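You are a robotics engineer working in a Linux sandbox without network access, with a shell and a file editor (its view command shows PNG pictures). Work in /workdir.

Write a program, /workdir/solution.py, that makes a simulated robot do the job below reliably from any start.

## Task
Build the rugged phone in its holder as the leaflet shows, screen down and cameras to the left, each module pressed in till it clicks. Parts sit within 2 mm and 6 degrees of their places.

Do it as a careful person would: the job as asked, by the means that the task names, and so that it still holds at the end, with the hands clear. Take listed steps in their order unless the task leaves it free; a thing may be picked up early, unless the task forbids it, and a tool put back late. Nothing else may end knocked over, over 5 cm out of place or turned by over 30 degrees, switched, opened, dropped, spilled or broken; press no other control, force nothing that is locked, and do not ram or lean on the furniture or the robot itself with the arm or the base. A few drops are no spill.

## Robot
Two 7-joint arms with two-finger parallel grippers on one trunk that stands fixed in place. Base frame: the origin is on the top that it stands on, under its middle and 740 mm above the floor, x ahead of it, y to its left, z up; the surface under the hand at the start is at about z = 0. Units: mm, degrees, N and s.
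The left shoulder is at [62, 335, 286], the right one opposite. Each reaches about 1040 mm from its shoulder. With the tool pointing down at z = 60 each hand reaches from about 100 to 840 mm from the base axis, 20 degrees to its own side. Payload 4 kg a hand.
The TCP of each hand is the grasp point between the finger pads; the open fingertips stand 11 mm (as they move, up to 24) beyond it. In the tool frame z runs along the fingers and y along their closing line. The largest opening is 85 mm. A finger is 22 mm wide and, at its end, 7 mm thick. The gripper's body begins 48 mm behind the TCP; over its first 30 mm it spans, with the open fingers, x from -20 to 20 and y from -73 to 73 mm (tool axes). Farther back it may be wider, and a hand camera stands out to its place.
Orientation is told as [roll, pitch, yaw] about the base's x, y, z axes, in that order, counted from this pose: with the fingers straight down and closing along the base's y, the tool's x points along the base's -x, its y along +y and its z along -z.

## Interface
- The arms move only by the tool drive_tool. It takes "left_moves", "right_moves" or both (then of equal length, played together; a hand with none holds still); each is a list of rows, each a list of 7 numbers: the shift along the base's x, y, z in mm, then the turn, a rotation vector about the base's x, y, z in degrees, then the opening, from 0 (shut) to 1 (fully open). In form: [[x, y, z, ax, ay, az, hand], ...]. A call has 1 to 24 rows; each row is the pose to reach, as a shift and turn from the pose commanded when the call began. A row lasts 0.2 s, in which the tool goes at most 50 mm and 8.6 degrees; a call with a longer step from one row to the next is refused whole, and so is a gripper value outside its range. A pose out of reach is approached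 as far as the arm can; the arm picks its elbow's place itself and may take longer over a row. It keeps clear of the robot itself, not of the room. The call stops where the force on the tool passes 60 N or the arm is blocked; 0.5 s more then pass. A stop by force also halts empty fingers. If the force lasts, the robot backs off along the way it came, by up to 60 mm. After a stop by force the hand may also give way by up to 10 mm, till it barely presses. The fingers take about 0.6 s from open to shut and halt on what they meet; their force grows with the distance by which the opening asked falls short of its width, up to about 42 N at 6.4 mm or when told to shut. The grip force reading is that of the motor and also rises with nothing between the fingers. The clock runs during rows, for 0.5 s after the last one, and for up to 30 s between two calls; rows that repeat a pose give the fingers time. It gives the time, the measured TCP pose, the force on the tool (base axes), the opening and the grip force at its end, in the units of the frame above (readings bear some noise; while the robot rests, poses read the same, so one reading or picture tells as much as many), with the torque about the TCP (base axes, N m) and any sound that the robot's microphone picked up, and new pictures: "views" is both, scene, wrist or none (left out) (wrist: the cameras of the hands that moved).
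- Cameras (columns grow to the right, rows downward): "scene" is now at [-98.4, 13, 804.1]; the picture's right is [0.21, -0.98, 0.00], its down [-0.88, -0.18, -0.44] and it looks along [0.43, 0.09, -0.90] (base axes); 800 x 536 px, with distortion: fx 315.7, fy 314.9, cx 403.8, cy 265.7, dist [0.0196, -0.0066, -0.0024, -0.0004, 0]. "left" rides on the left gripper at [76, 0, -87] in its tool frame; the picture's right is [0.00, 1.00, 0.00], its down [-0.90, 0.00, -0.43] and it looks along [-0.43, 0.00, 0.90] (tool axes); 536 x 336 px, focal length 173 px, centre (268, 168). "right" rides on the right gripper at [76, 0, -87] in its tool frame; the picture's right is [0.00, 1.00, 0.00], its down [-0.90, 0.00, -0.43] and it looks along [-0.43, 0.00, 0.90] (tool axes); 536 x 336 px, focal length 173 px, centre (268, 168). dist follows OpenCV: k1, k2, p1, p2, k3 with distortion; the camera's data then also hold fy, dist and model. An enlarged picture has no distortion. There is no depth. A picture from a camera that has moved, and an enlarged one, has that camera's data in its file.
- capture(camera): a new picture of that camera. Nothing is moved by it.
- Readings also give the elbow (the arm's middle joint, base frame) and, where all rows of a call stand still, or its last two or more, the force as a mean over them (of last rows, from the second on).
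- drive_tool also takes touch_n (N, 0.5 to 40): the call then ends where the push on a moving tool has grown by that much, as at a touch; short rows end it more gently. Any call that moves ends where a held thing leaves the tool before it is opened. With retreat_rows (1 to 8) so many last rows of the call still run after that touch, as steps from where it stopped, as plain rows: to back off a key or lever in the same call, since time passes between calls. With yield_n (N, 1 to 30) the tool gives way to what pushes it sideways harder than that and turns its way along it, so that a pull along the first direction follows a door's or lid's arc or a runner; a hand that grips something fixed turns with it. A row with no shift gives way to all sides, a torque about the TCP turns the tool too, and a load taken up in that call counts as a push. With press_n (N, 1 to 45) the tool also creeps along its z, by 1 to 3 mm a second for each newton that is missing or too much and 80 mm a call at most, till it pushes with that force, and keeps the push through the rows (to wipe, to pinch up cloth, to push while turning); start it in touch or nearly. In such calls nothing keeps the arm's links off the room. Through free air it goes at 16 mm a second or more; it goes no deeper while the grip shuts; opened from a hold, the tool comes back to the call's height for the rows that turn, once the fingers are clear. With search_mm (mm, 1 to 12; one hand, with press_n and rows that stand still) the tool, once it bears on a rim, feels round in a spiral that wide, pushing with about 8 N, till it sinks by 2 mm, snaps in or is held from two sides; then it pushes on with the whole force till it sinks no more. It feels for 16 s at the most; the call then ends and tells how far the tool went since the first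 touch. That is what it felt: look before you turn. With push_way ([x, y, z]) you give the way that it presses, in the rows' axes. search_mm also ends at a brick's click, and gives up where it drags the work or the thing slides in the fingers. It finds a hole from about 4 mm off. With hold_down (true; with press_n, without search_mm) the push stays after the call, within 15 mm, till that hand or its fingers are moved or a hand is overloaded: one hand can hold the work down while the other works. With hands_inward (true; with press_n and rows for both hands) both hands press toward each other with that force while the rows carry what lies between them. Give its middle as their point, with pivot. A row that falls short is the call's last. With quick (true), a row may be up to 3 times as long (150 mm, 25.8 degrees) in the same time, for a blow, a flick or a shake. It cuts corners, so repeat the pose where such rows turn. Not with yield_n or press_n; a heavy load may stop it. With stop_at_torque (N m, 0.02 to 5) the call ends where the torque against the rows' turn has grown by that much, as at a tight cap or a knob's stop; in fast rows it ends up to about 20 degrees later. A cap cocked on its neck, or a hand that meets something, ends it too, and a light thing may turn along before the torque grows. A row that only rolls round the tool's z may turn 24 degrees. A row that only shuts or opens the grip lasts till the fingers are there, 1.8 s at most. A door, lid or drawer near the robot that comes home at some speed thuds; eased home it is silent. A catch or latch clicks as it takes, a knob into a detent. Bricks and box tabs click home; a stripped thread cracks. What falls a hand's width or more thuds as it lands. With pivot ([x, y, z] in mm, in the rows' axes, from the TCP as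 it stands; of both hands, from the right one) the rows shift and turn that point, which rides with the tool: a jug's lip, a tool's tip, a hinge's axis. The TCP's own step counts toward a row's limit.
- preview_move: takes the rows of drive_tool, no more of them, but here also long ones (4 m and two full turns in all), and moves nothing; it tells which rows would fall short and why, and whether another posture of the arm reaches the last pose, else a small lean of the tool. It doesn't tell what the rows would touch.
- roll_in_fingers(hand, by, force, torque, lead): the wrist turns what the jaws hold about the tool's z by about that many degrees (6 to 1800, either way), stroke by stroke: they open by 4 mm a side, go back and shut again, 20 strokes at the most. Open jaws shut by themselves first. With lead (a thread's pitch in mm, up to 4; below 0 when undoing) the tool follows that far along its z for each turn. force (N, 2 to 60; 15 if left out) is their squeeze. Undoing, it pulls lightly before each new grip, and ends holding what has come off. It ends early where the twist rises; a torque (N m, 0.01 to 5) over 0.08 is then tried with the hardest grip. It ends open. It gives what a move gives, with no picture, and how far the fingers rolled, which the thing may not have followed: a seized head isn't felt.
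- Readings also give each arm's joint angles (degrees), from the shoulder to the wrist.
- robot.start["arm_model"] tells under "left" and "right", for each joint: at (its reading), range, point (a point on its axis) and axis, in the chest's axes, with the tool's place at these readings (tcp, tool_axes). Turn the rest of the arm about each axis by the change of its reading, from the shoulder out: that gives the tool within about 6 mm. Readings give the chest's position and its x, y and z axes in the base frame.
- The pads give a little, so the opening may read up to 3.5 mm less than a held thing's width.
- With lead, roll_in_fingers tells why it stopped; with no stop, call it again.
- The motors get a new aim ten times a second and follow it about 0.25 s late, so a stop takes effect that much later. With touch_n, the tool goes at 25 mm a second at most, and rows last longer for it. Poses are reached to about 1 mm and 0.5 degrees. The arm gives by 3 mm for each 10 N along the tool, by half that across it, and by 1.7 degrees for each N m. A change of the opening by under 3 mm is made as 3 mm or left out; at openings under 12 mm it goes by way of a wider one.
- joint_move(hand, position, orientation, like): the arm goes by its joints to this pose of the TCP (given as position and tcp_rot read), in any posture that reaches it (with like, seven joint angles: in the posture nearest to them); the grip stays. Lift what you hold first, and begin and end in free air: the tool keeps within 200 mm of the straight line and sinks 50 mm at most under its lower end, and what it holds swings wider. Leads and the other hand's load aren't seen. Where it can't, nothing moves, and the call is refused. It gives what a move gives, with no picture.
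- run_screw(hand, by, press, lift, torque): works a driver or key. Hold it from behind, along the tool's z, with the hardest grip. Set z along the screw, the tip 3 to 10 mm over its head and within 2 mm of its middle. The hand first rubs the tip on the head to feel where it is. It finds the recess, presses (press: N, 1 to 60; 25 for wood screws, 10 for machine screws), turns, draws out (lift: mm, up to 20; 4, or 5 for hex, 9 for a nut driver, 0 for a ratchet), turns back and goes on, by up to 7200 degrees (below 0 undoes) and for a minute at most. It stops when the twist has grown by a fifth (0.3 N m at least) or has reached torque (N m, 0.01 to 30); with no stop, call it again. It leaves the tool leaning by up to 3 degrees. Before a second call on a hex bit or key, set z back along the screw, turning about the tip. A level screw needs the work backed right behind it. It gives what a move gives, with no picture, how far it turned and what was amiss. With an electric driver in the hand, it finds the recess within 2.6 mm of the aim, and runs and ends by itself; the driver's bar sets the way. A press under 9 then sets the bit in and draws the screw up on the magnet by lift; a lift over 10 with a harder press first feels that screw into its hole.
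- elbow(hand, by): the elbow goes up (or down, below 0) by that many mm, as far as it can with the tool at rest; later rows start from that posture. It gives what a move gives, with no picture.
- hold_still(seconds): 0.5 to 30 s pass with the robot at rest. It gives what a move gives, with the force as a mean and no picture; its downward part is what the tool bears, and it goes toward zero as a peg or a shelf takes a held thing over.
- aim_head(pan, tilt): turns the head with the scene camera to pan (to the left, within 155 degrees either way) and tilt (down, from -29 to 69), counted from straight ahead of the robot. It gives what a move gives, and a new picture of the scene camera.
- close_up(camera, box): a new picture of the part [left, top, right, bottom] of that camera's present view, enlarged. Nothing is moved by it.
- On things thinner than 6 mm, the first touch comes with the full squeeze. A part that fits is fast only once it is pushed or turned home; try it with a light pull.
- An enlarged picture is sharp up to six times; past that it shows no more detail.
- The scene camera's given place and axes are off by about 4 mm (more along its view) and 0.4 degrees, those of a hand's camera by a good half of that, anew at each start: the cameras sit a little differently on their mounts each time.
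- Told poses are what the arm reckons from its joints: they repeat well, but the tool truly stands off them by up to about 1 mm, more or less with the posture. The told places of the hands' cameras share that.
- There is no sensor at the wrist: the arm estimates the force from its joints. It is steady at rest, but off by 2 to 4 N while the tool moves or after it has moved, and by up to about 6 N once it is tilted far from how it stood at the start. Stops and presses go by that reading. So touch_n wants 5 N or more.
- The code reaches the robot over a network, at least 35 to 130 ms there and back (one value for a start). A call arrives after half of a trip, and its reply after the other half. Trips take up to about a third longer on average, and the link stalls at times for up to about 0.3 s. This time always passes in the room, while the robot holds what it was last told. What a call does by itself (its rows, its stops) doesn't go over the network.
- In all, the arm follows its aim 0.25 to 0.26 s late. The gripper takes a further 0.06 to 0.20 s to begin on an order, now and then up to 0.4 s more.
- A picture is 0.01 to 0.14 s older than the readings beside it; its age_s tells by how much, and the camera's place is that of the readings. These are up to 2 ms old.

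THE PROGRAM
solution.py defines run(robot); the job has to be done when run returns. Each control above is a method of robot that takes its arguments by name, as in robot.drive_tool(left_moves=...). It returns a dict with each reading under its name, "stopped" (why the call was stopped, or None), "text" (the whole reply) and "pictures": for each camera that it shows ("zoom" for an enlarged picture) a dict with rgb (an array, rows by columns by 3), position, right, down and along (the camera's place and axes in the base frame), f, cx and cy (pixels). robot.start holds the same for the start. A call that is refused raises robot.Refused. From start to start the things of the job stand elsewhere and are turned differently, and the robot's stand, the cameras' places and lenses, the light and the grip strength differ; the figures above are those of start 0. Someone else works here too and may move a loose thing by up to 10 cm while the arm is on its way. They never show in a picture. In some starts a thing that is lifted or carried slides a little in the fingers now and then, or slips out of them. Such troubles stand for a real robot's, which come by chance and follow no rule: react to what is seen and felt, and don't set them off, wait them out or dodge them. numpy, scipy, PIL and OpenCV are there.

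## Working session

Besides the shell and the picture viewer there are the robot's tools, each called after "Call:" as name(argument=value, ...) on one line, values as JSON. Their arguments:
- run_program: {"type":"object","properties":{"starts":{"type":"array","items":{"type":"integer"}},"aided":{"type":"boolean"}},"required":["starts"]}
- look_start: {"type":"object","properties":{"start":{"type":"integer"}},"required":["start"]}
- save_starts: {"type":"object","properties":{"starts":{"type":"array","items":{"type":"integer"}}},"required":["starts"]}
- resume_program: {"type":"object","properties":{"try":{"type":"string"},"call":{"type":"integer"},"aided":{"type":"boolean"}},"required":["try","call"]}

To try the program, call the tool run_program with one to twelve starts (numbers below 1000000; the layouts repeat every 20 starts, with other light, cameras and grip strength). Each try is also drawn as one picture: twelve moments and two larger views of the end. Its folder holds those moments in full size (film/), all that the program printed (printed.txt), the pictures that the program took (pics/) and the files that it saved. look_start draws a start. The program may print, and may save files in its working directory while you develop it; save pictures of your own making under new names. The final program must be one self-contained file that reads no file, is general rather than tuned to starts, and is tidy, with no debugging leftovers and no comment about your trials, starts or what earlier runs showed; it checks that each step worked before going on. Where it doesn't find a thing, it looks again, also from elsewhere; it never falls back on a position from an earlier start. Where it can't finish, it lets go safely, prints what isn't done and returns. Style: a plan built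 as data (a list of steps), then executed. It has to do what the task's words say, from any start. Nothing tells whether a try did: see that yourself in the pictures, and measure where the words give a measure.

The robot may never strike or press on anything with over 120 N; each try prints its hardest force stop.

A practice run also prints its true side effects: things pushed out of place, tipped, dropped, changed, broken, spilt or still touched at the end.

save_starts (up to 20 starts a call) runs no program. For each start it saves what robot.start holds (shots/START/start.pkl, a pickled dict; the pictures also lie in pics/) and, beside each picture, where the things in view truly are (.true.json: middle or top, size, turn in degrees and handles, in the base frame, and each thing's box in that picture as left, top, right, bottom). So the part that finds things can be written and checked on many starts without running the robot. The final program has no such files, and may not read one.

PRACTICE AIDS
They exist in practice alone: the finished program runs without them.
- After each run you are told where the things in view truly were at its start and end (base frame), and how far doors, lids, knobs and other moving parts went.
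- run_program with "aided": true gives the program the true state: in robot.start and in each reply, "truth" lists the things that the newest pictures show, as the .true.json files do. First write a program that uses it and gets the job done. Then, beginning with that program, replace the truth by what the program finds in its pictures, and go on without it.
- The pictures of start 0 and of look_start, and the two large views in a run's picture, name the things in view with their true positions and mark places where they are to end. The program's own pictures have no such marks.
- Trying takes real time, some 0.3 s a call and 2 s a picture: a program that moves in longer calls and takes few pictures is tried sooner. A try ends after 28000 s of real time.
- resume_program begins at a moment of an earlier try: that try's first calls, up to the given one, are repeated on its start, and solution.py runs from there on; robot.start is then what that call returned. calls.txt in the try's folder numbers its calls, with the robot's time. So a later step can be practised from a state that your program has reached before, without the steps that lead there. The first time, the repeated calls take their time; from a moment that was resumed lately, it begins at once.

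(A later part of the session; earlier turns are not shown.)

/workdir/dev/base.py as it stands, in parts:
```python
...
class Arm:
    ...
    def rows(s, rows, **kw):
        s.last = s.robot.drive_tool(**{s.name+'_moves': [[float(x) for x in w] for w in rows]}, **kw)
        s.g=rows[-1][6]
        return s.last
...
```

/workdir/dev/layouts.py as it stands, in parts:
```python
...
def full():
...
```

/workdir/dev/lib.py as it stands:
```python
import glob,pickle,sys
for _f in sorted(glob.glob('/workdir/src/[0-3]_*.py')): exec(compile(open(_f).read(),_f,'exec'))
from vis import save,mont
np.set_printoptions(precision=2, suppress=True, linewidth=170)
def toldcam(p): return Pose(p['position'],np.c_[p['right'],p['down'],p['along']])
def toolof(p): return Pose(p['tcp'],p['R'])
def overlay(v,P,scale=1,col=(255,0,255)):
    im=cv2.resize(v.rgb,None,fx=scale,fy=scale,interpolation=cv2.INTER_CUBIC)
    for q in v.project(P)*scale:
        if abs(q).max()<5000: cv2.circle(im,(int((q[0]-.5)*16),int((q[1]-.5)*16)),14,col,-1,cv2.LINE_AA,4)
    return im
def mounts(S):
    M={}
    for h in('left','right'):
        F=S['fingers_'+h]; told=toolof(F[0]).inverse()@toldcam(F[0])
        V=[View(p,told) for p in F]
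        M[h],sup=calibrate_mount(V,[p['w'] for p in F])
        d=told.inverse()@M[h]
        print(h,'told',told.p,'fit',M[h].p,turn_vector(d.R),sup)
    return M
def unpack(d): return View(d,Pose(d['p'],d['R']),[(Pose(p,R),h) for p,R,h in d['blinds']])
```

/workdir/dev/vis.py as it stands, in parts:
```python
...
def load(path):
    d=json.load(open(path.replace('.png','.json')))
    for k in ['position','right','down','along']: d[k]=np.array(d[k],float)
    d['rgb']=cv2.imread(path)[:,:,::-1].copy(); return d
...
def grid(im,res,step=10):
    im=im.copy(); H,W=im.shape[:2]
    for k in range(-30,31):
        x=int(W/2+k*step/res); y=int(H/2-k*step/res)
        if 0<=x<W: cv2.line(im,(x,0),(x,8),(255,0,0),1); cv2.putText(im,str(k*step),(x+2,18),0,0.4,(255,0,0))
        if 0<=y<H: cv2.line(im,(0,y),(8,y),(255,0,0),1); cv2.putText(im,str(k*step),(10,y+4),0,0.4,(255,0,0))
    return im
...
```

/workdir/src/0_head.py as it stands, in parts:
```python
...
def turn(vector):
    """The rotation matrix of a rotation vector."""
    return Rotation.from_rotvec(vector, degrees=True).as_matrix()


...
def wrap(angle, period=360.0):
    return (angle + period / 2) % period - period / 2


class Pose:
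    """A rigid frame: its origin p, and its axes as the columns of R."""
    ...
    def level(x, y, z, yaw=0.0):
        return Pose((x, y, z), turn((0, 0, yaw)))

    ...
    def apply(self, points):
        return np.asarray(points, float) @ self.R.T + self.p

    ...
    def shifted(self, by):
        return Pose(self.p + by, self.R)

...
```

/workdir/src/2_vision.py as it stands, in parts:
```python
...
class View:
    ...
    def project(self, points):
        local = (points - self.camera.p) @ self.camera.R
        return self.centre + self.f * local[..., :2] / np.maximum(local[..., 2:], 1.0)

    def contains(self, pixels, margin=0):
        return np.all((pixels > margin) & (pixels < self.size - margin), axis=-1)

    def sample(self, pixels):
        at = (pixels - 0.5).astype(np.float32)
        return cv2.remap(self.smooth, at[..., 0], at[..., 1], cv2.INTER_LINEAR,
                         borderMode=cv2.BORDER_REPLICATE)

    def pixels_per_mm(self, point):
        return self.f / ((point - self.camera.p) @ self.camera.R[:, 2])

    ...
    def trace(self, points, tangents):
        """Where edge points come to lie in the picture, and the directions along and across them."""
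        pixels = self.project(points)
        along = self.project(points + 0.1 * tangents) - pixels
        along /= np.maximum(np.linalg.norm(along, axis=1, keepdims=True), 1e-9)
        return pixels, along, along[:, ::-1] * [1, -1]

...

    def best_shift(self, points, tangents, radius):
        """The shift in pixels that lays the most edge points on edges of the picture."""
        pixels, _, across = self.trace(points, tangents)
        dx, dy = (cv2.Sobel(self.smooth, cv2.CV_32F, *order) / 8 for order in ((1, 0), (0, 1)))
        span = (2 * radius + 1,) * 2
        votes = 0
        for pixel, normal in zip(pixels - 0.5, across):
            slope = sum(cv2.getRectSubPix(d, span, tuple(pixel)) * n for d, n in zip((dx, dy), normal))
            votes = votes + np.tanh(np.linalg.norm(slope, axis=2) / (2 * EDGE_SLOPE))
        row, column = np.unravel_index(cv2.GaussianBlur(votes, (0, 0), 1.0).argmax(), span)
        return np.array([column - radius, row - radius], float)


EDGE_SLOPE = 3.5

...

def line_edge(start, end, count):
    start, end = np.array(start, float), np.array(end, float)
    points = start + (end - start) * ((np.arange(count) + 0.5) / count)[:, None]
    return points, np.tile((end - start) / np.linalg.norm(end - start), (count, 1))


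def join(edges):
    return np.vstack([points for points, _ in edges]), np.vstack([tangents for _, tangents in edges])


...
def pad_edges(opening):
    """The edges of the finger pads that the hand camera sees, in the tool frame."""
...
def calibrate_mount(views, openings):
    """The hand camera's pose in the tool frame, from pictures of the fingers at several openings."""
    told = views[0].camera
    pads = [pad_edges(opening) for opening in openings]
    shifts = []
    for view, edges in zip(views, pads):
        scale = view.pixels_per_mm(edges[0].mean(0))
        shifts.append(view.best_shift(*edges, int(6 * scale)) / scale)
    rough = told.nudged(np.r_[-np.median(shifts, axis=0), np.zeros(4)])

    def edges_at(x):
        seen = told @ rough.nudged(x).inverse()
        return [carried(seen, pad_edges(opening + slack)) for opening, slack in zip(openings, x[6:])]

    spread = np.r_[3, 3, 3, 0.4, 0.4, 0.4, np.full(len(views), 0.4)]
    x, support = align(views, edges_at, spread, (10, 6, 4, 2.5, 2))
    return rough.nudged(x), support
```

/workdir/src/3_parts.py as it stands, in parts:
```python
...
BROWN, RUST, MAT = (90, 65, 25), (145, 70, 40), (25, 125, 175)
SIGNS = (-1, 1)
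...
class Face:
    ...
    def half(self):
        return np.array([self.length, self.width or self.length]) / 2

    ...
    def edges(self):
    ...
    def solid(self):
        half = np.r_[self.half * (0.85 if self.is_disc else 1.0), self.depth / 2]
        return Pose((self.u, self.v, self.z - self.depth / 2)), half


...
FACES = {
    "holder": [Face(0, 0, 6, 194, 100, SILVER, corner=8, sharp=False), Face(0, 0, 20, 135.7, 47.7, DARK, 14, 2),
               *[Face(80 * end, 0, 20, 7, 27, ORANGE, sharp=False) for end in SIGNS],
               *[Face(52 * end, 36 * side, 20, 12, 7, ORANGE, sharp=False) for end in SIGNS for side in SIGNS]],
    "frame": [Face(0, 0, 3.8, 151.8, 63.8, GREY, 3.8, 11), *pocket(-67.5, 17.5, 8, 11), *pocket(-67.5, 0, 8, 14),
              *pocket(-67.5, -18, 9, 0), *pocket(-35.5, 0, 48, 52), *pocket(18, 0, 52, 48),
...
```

View /workdir/pics/a.png

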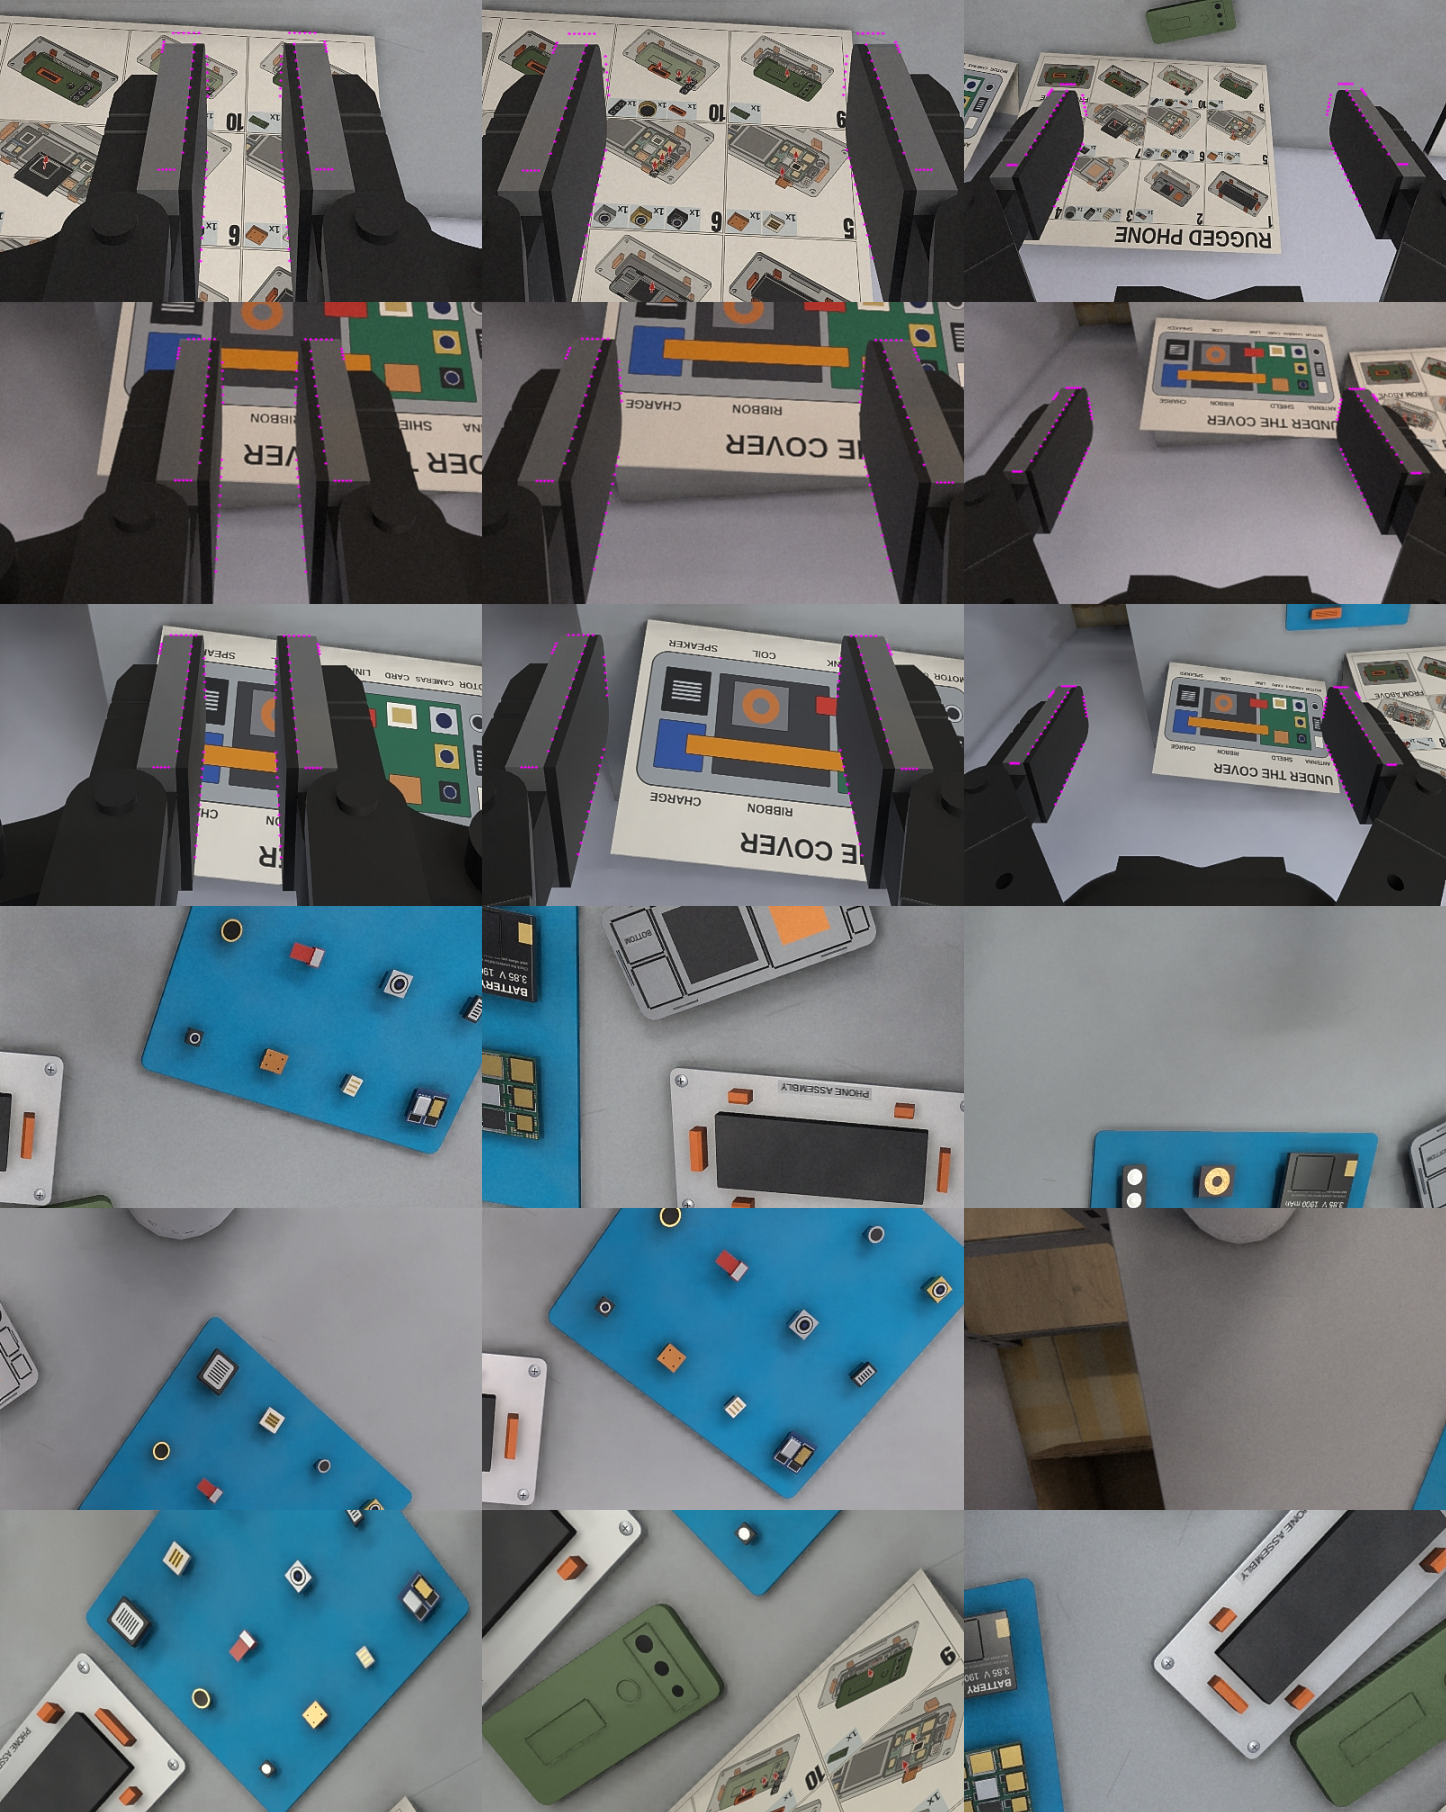

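```bash
cd /workdir/src; python - <<'EOF'
s=open('2_vision.py').read()
a=s.index('    def best_shift'); b=s.index('EDGE_SLOPE = 3.5')
s=s[:a]+'''    def edge_votes(self, points, tangents, shifts):
        """For each shift of the edge points, how many of them lie on edges of the picture."""
        across = self.trace(points, tangents)[2]
        pixels = self.project(points + shifts[:, None])
        slope = np.linalg.norm(self.sample(pixels + across) - self.sample(pixels - across), axis=2)
        return np.tanh(slope / (6 * EDGE_SLOPE)).sum(1)


'''+s[b:]
a=s.index('    shifts = []\n'); b=s.index('    def edges_at(x):\n        seen')
s=s[:a]+'''    shifts = grid(np.arange(-6, 6.1, 0.5), 3)
    votes = sum(view.edge_votes(*pad_edges(opening), shifts) for view, opening in zip(views, openings))
    rough = told.shifted(-shifts[votes.argmax()])

'''+s[b:]
s=s.replace("    pads = [pad_edges(opening) for opening in openings]\n","")
s=s.replace("(10, 6, 4, 2.5, 2)","(5, 3, 2, 2)")
s=s.replace('''def line_edge(''','''def grid(steps, dimensions):
    """All points with these steps along each of the first axes, and zero along the others."""
    axes = np.meshgrid(*[steps] * dimensions, *[[0.0]] * (3 - dimensions))
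    return np.column_stack([axis.ravel() for axis in axes])


def line_edge(''')
open('2_vision.py','w').write(s)
EOF
cat > 4_find.py <<'EOF'
# ---------------------------------------------------------------- finding a part

class Model:
    """The faces of a part as edges to fit, solids that hide, and a drawing to search for."""

    def __init__(self, faces):
        self.faces = faces
        self.edges = join([face.edges() for face in faces if face.sharp])
        self.solids = [(pose, half - 0.15) for pose, half in (face.solid() for face in faces if face.depth)]
        outline = np.vstack([face.outline() for face in faces])
        self.half = np.abs(outline).max(0)
        self.top = max(face.z for face in faces)
        self.level = float(np.median(self.edges[0][:, 2]))
        self.radius = float(np.linalg.norm(outline, axis=1).max())

    def corners(self, pose, margin=0.0):
        box = [(u, v, z) for u in SIGNS for v in SIGNS for z in (0, 1)] * np.r_[self.half + margin, self.top]
        return pose.apply(box)

    def solids_at(self, pose):
        return [(pose @ middle, half) for middle, half in self.solids]

    def drawing(self, yaw, step):
        """The part seen from above on a mat, and where it covers the mat."""
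        fine, reach = 4, int(self.radius / step) + 5
        size = (2 * reach + 1) * fine
        image = np.full((size, size, 4), (*MAT, 0), np.uint8)
        for face in self.faces:
            if face.colour:
                corners = face.outline() @ turn((0, 0, yaw))[:2, :2].T * fine / step + (size - 1) / 2
                cv2.fillConvexPoly(image, np.round(corners * 16).astype(np.int32), (*face.colour, 255), shift=4)
        image = cv2.resize(image, (size // fine,) * 2, interpolation=cv2.INTER_AREA).astype(np.float32)
        return np.ascontiguousarray(image[..., :3]), image[..., 3] / 255


def top_view(views, centre, reach, step):
    """The pictures laid on a level plane round the centre, with x along the columns and y along the rows."""
    x, y = (np.arange(-int(r / step), int(r / step) + 1) * step for r in np.broadcast_to(reach, 2))
    points = np.stack(np.broadcast_arrays(x[None], y[:, None], 0.0), axis=-1) + centre
    image = np.zeros(points.shape, np.float32)
    for view in views:
        pixels = view.project(points)
        blur = 0.4 * step * view.pixels_per_mm(centre)
        source = cv2.GaussianBlur(view.rgb, (0, 0), blur)
        at = (pixels - 0.5).astype(np.float32)
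        inside = view.contains(pixels, 1)
        image[inside] = cv2.remap(source, at[..., 0], at[..., 1], cv2.INTER_LINEAR)[inside]
    return image, points


def edge_field(image):
    """The direction of the edges at each pixel, whichever of their sides is the brighter."""
    smooth = cv2.GaussianBlur(image, (0, 0), 0.7)
    dx, dy = (cv2.Sobel(smooth, cv2.CV_32F, *order) / 8 for order in ((1, 0), (0, 1)))
    energy = (dx * dx + dy * dy).sum(2, keepdims=True)
    return np.dstack([(dx * dx - dy * dy).sum(2), (2 * dx * dy).sum(2)]) / (energy + 150)


def likeness(model, image, yaws, step):
    """For each pixel, how like the part its colours and edges are (1 at best), and at which yaw."""
    def correlate(a, b):
        return cv2.filter2D(a, -1, b, borderType=cv2.BORDER_CONSTANT)

    field = edge_field(image)
    sums, squares, energy = image.sum(2), (image ** 2).sum(2), (field ** 2).sum(2)
    scores = []
    for yaw in yaws:
        drawing, cover = model.drawing(yaw, step)
        inner = cv2.erode(cover, np.ones((3, 3))) + 0.2 * cover
        outer = cv2.dilate(cover, np.ones((5, 5)))
        count = 3 * inner.sum()
        colours = cv2.GaussianBlur(drawing, (0, 0), 0.6)
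        colours -= (colours.sum(2) * inner).sum() / count
        variance = correlate(squares, inner) - correlate(sums, inner) ** 2 / count
        colour = sum(correlate(image[..., k], colours[..., k] * inner) for k in range(3))
        colour /= np.sqrt((np.maximum(variance, 0) + 30 * count) * ((colours ** 2).sum(2) * inner).sum())
        lines = edge_field(drawing)
        shape = sum(correlate(field[..., k], lines[..., k] * outer) for k in range(2))
        shape /= np.sqrt((correlate(energy, outer) + 0.02 * outer.sum()) * ((lines ** 2).sum(2) * outer).sum())
        scores.append((colour + shape) / 2)
    return np.max(scores, axis=0), np.asarray(yaws)[np.argmax(scores, axis=0)]


def search(model, views, centre, reach, yaws, step, count=1):
    """The likeliest poses of a part whose foot is within reach of the centre, each with its score."""
    margin = model.radius + 4 * step
    image, points = top_view(views, np.add(centre, (0, 0, model.level)), np.add(reach, margin), step)
    score, yaw = likeness(model, image, yaws, step)
    score[np.any(np.abs(points - centre)[..., :2] > np.add(reach, step), axis=2)] = -1
    found = []
    for _ in range(count):
        best = np.unravel_index(score.argmax(), score.shape)
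        found.append((float(score[best]), Pose.level(*points[best][:2], centre[2], yaw[best])))
        score[np.linalg.norm(points - points[best], axis=2) < model.half.min()] = -1
    return found


def candidates(model, views, centre, reach, count=8):
    """Searches a wide area at any yaw, first roughly and then finely."""
    size = np.sqrt(model.half.prod()) * 2
    rough, fine = max(1.0, size / 22), max(0.45, size / 50)
    turn_step = float(np.clip(np.degrees(2.5 * rough / model.radius), 6, 22.5))
    found = []
    for _, pose in search(model, views, centre, reach, np.arange(0, 360, turn_step), rough, count):
        yaws = np.add.outer([0, 90, 180, 270], np.linspace(-0.7, 0.7, 5) * turn_step).ravel() + pose.yaw
        found += search(model, views, pose.p, 2 * rough, yaws, fine)
    return sorted(found, key=lambda hit: -hit[0])


MODELS = {name: Model(faces) for name, faces in FACES.items()}


EOF
cd ../dev; sed -i 's/\[0-3\]_/[0-4]_/' lib.py; cat > det.py <<'EOF'
from lib import *
import layouts,time
NAME=dict(frame='screen frame',antenna='antenna block',earpiece='earpiece',motor='vibration coin motor',board='main board',speaker='loudspeaker',charge='charge board',card='card module',shield='copper shield',small='small camera',medium='medium camera',large='large camera',cell='phone cell',ribbon='orange bridge ribbon',link='red power link',coil='charging coil',cover='green back cover',grip='orange finger grip',reader='fingerprint reader',window='camera window',holder='holder')
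TR=layouts.full()
if __name__=='__main__':
  for s in map(int,sys.argv[1:]):
    D=pickle.load(open(f'../runs/008_start{s}/data.pkl','rb'))
    for h in('left','right'):
        V,W=D['fingers_'+h];m,sup=calibrate_mount([unpack(v) for v in V],W); print(h,round(sup,2),end=' ')
    V=[unpack(v) for v in D['tiles']]; V=V[9:]+V[:9]
    t0=time.time(); o=[]
    for n,m in MODELS.items():
        c=candidates(m,V,np.array([300,100,0 if n in('cover','holder') else 13.]),(260,540))
        t=TR[s%20].get(NAME[n])
        if t is None: t=np.r_[c[0][1].p[:2],c[0][1].yaw]
        good=[x for x in c if np.linalg.norm(x[1].p[:2]-t[:2])<6]; bad=[x for x in c if np.linalg.norm(x[1].p[:2]-t[:2])>=6]
        o.append(f"{n} {good[0][0] if good else 0:.2f}/{bad[0][0]:.2f}"+(f" y{wrap(good[0][1].yaw-t[2],180):.0f}" if good else '')+(' !!!' if not good or good[0][0]<bad[0][0]+.03 else ''))
    print(s,round(time.time()-t0),'s:','; '.join(o))
EOF
export OMP_NUM_THREADS=1; (python det.py 1 9 > /tmp/a.txt &  python det.py 14 0 > /tmp/b.txt; wait); cat /tmp/a.txt /tmp/b.txt
```

```text
left 0.99 right 0.95 1 109 s: holder 0.84/0.49 y0; frame 0.83/0.47 y0; antenna 0.84/0.71 y4; earpiece 0.90/0.46 y-0; motor 0.94/0.84 y-66; board 0.68/0.34 y1; speaker 0.85/0.45 y2; charge 0.66/0.50 y-2; card 0.94/0.50 y2; shield 0.93/0.78 y1; small 0.90/0.46 y-87; medium 0.84/0.56 y3; large 0.92/0.58 y1; cell 0.75/0.51 y-0; ribbon 0.83/0.55 y-1; link 0.92/0.77 y1; coil 0.85/0.45 y-1; cover 0.77/0.42 y1; grip 0.93/0.71 y-1; reader 0.93/0.68 y-57; window 0.64/0.47 y-0
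left 0.98 right 0.99 9 109 s: holder 0.79/0.47 y0; frame 0.56/0.46 y-1; antenna 0.69/0.63 y-3; earpiece 0.00/0.33 !!!; motor 0.00/0.82 !!!; board 0.85/0.31 y-1; speaker 0.90/0.44 y0; charge 0.72/0.52 y-4; card 0.90/0.54 y-2; shield 0.86/0.81 y-2; small 0.00/0.40 !!!; medium 0.00/0.63 !!!; large 0.90/0.57 y-89; cell 0.70/0.50 y1; ribbon 0.90/0.68 y-0; link 0.91/0.80 y3; coil 0.90/0.45 y-1; cover 0.71/0.42 y1; grip 0.91/0.70 y1; reader 0.91/0.75 y33; window 0.86/0.59 y-1
left 0.99 right 0.96 14 109 s: holder 0.82/0.49 y0; frame 0.81/0.48 y-1; antenna 0.86/0.72 y1; earpiece 0.89/0.39 y-1; motor 0.95/0.89 y-55; board 0.74/0.32 y0; speaker 0.89/0.43 y2; charge 0.66/0.50 y-2; card 0.93/0.52 y-3; shield 0.90/0.76 y3; small 0.92/0.49 y-0; medium 0.88/0.58 y-3; large 0.91/0.57 y-2; cell 0.77/0.51 y-1; ribbon 0.84/0.73 y-0; link 0.92/0.80 y2; coil 0.91/0.45 y1; cover 0.80/0.41 y0; grip 0.93/0.59 y1; reader 0.93/0.71 y-38; window 0.91/0.66 y-1
left 0.98 right 0.98 0 109 s: holder 0.77/0.47 y0; frame 0.79/0.40 y-2; antenna 0.68/0.63 y2; earpiece 0.84/0.38 y1; motor 0.90/0.85 y-72; board 0.81/0.34 y1; speaker 0.80/0.41 y-1; charge 0.75/0.50 y-0; card 0.89/0.59 y2; shield 0.89/0.76 y-2; small 0.81/0.50 y87; medium 0.83/0.64 y-87; large 0.86/0.58 y-89; cell 0.43/0.51 y-0 !!!; ribbon 0.87/0.72 y1; link 0.93/0.83 y-1; coil 0.91/0.46 y1; cover 0.79/0.44 y0; grip 0.95/0.71 y-0; reader 0.74/0.77 y-55 !!!; window 0.93/0.65 y0
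```

```bash
cd /workdir; ls; ls src dev runs; wc -l src/*.py dev/*.py; cat src/0_head.py src/2_vision.py
```

```text
dev
pics
runs
shots
solution.py
src
start0
dev:
b2.py
base.py
bundle.py
det.py
fit.py
frame_cams.pkl
layouts.py
lib.py
localcams.pkl
m1.py
m2.py
m3.py
m4.py
m5.py
vis.py

runs:
002_start0
003_start0
004_start0
005_start0
006_start15
007_start15
008_start0
008_start1
008_start12
008_start14
008_start17
008_start18
008_start3
008_start5
008_start7
008_start9

src:
0_head.py
2_vision.py
3_parts.py
4_find.py
5_arm.py
   65 src/0_head.py
  167 src/2_vision.py
  132 src/3_parts.py
  112 src/4_find.py
  144 src/5_arm.py
   38 dev/b2.py
   50 dev/base.py
   30 dev/bundle.py
   18 dev/det.py
   57 dev/fit.py
   40 dev/layouts.py
   21 dev/lib.py
   14 dev/m1.py
   33 dev/m2.py
   53 dev/m3.py
   26 dev/m4.py
   43 dev/m5.py
   37 dev/vis.py
 1080 total
"""Builds the rugged phone in its holder, part by part, in the order of the leaflet.

Every part is found in pictures, gripped near the fingertips, set on its seat, looked at and then
pressed with the shut fingertips till it clicks. Lengths are in mm, angles in degrees. A part's own
frame has u along the phone (cameras at -u), v across it and z up from the part's foot.
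"""
from dataclasses import dataclass
from functools import cached_property

import cv2
import numpy as np
from scipy.optimize import least_squares
from scipy.spatial.transform import Rotation


# ---------------------------------------------------------------- geometry

def turn(vector):
    """The rotation matrix of a rotation vector."""
    return Rotation.from_rotvec(vector, degrees=True).as_matrix()


def turn_vector(matrix):
    return Rotation.from_matrix(matrix).as_rotvec(degrees=True)


def wrap(angle, period=360.0):
    return (angle + period / 2) % period - period / 2


class Pose:
    """A rigid frame: its origin p, and its axes as the columns of R."""

    def __init__(self, p=(0, 0, 0), R=np.eye(3)):
        self.p, self.R = np.array(p, float), np.array(R, float)

    @staticmethod
    def level(x, y, z, yaw=0.0):
        return Pose((x, y, z), turn((0, 0, yaw)))

    def __matmul__(self, other):
        return Pose(self.apply(other.p), self.R @ other.R)

    def apply(self, points):
        return np.asarray(points, float) @ self.R.T + self.p

    def inverse(self):
        return Pose(-self.p @ self.R, self.R.T)

    def shifted(self, by):
        return Pose(self.p + by, self.R)

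    def nudged(self, by):
        """This frame after a shift and a turn (six numbers) in its own axes."""
        return self @ Pose(by[:3], turn(by[3:6]))

    @property
    def yaw(self):
        return np.degrees(np.arctan2(self.R[1, 0], self.R[0, 0]))

    @property
    def tilt(self):
        return np.degrees(np.arccos(min(1.0, self.R[2, 2])))


# ---------------------------------------------------------------- pictures

class View:
    """An enlarged picture with the pose of its camera (axes: right, down, along)."""

    def __init__(self, picture, camera, blinds=()):
        self.rgb = np.asarray(picture["rgb"], np.uint8)
        self.f = picture["f"]
        self.centre = np.array([picture["cx"], picture["cy"]])
        self.size = np.array(self.rgb.shape[1::-1])
        self.camera = camera
        self.blinds = list(blinds)

    @cached_property
    def smooth(self):
        return cv2.GaussianBlur(self.rgb.astype(np.float32), (0, 0), 0.9)

    def project(self, points):
        local = (points - self.camera.p) @ self.camera.R
        return self.centre + self.f * local[..., :2] / np.maximum(local[..., 2:], 1.0)

    def contains(self, pixels, margin=0):
        return np.all((pixels > margin) & (pixels < self.size - margin), axis=-1)

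    def sample(self, pixels):
        at = (pixels - 0.5).astype(np.float32)
        return cv2.remap(self.smooth, at[..., 0], at[..., 1], cv2.INTER_LINEAR,
                         borderMode=cv2.BORDER_REPLICATE)

    def pixels_per_mm(self, point):
        return self.f / ((point - self.camera.p) @ self.camera.R[:, 2])

    def shows(self, points, solids=()):
        """Which points lie in the picture with no finger and none of the solids before them."""
        free = self.contains(self.project(points), 4)
        for pose, half in [*self.blinds, *solids]:
            local = pose.inverse()
            start = local.apply(self.camera.p)
            ray = local.apply(points) - start
            ray[np.abs(ray) < 1e-9] = 1e-9
            a, b = (-half - start) / ray, (half - start) / ray
            enter, leave = np.minimum(a, b).max(1), np.maximum(a, b).min(1)
            free &= ~((enter < leave) & (enter < 0.998) & (leave > 0))
        return free

    def trace(self, points, tangents):
        """Where edge points come to lie in the picture, and the directions along and across them."""
        pixels = self.project(points)
        along = self.project(points + 0.1 * tangents) - pixels
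        along /= np.maximum(np.linalg.norm(along, axis=1, keepdims=True), 1e-9)
        return pixels, along, along[:, ::-1] * [1, -1]

    def find_edges(self, points, tangents, reach):
        """The nearest strong edge across each point: its pixel, its normal and whether there is one."""
        pixels, along, across = self.trace(points, tangents)
        steps = np.arange(-np.ceil(reach) - 1.5, np.ceil(reach) + 1.6, 0.5)
        line = pixels[:, None] + across[:, None] * steps[:, None]
        profile = np.mean([self.sample(line + along[:, None] * k) for k in (-2, 0, 2)], axis=0)
        slope = np.linalg.norm(profile[:, 2:] - profile[:, :-2], axis=2)
        before, middle, after, steps = slope[:, :-2], slope[:, 1:-1], slope[:, 2:], steps[2:-2]
        peaks = middle * (middle >= before) * (middle >= after) * np.exp(-(steps / reach) ** 2)
        best = (np.arange(len(points)), peaks.argmax(1))
        a, b, c = before[best], middle[best], after[best]
        offset = steps[best[1]] + 0.25 * np.clip((a - c) / np.minimum(a - 2 * b + c, -1e-6), -1, 1)
        return pixels + across * offset[:, None], across, (peaks[best] > 0) & (b > EDGE_SLOPE)

    def edge_votes(self, points, tangents, shifts):
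        """For each shift of the edge points, how many of them lie on edges of the picture."""
        across = self.trace(points, tangents)[2]
        pixels = self.project(points + shifts[:, None])
        slope = np.linalg.norm(self.sample(pixels + across) - self.sample(pixels - across), axis=2)
        return np.tanh(slope / (6 * EDGE_SLOPE)).sum(1)


EDGE_SLOPE = 3.5


def align(views, edges_at, spread, reaches):
    """Fits a model's edges to pictures.

    edges_at(x) gives points and tangents for each view; x starts at zero and is expected to stay
    within about `spread`. Returns x and the share of the points that lie on an edge.
    """
    x = np.zeros(len(spread))
    for reach in reaches:
        found = [view.find_edges(*edges, reach) for view, edges in zip(views, edges_at(x))]

        def gaps(x):
            return np.concatenate([((view.project(points) - pixels) * normals).sum(1)[good]
                                   for view, (points, _), (pixels, normals, good)
                                   in zip(views, edges_at(x), found)])

        soft = max(0.5, reach / 4)

        def costs(x):
            gap = gaps(x)
            return np.r_[np.sign(gap) * np.sqrt(np.log1p((gap / soft) ** 2)) * EDGE_WEIGHT, x / spread]

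        x = least_squares(costs, x, x_scale=spread, max_nfev=15).x
    return x, np.sum(np.abs(gaps(x)) < 1.0) / sum(len(good) for *_, good in found)


EDGE_WEIGHT = 0.7


def grid(steps, dimensions):
    """All points with these steps along each of the first axes, and zero along the others."""
    axes = np.meshgrid(*[steps] * dimensions, *[[0.0]] * (3 - dimensions))
    return np.column_stack([axis.ravel() for axis in axes])


def line_edge(start, end, count):
    start, end = np.array(start, float), np.array(end, float)
    points = start + (end - start) * ((np.arange(count) + 0.5) / count)[:, None]
    return points, np.tile((end - start) / np.linalg.norm(end - start), (count, 1))


def join(edges):
    return np.vstack([points for points, _ in edges]), np.vstack([tangents for _, tangents in edges])


def carried(pose, edges):
    return pose.apply(edges[0]), edges[1] @ pose.R.T


# ---------------------------------------------------------------- fingers

PAD_HALF_WIDTH, PAD_LENGTH, PAD_THICKNESS, PAD_FACING, PAD_CORNER = 10.95, 37.4, 6.57, 1.58, 4.9


def tip_reach(opening):
    """How far the fingertips stand beyond the TCP."""
    return np.sqrt(57.5 ** 2 - (opening / 2 - 5.5) ** 2) - 33.2


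def pad_edges(opening):
    """The edges of the finger pads that the hand camera sees, in the tool frame."""
    x, tip, root = PAD_HALF_WIDTH, tip_reach(opening), tip_reach(opening) - PAD_LENGTH
    corner_x, corner_z = x - 0.17 * PAD_CORNER, tip - 0.45 * PAD_CORNER
    edges = []
    for side in (-1, 1):
        face, seam, back = (side * (opening / 2 + depth) for depth in (0, PAD_FACING, PAD_THICKNESS))
        edges += [line_edge((x, back, tip - 6), (x, back, tip - 10), 4),
                  line_edge((x, seam, tip - 6), (x, seam, root + 2), 12),
                  line_edge((-x, face, tip - 6), (-x, face, root + 5), 12),
                  line_edge((-5, face, tip), (5, face, tip), 6),
                  line_edge((x, seam + 0.6 * side, root), (x, back - 2 * side, root), 5),
                  line_edge((corner_x, face + 0.7 * side, corner_z), (corner_x, back - 0.7 * side, corner_z), 6)]
    return join(edges)


def calibrate_mount(views, openings):
    """The hand camera's pose in the tool frame, from pictures of the fingers at several openings."""
    told = views[0].camera
    shifts = grid(np.arange(-6, 6.1, 0.5), 3)
    votes = sum(view.edge_votes(*pad_edges(opening), shifts) for view, opening in zip(views, openings))
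    rough = told.shifted(-shifts[votes.argmax()])

    def edges_at(x):
        seen = told @ rough.nudged(x).inverse()
        return [carried(seen, pad_edges(opening + slack)) for opening, slack in zip(openings, x[6:])]

    spread = np.r_[3, 3, 3, 0.4, 0.4, 0.4, np.full(len(views), 0.4)]
    x, support = align(views, edges_at, spread, (5, 3, 2, 2))
    return rough.nudged(x), support
```

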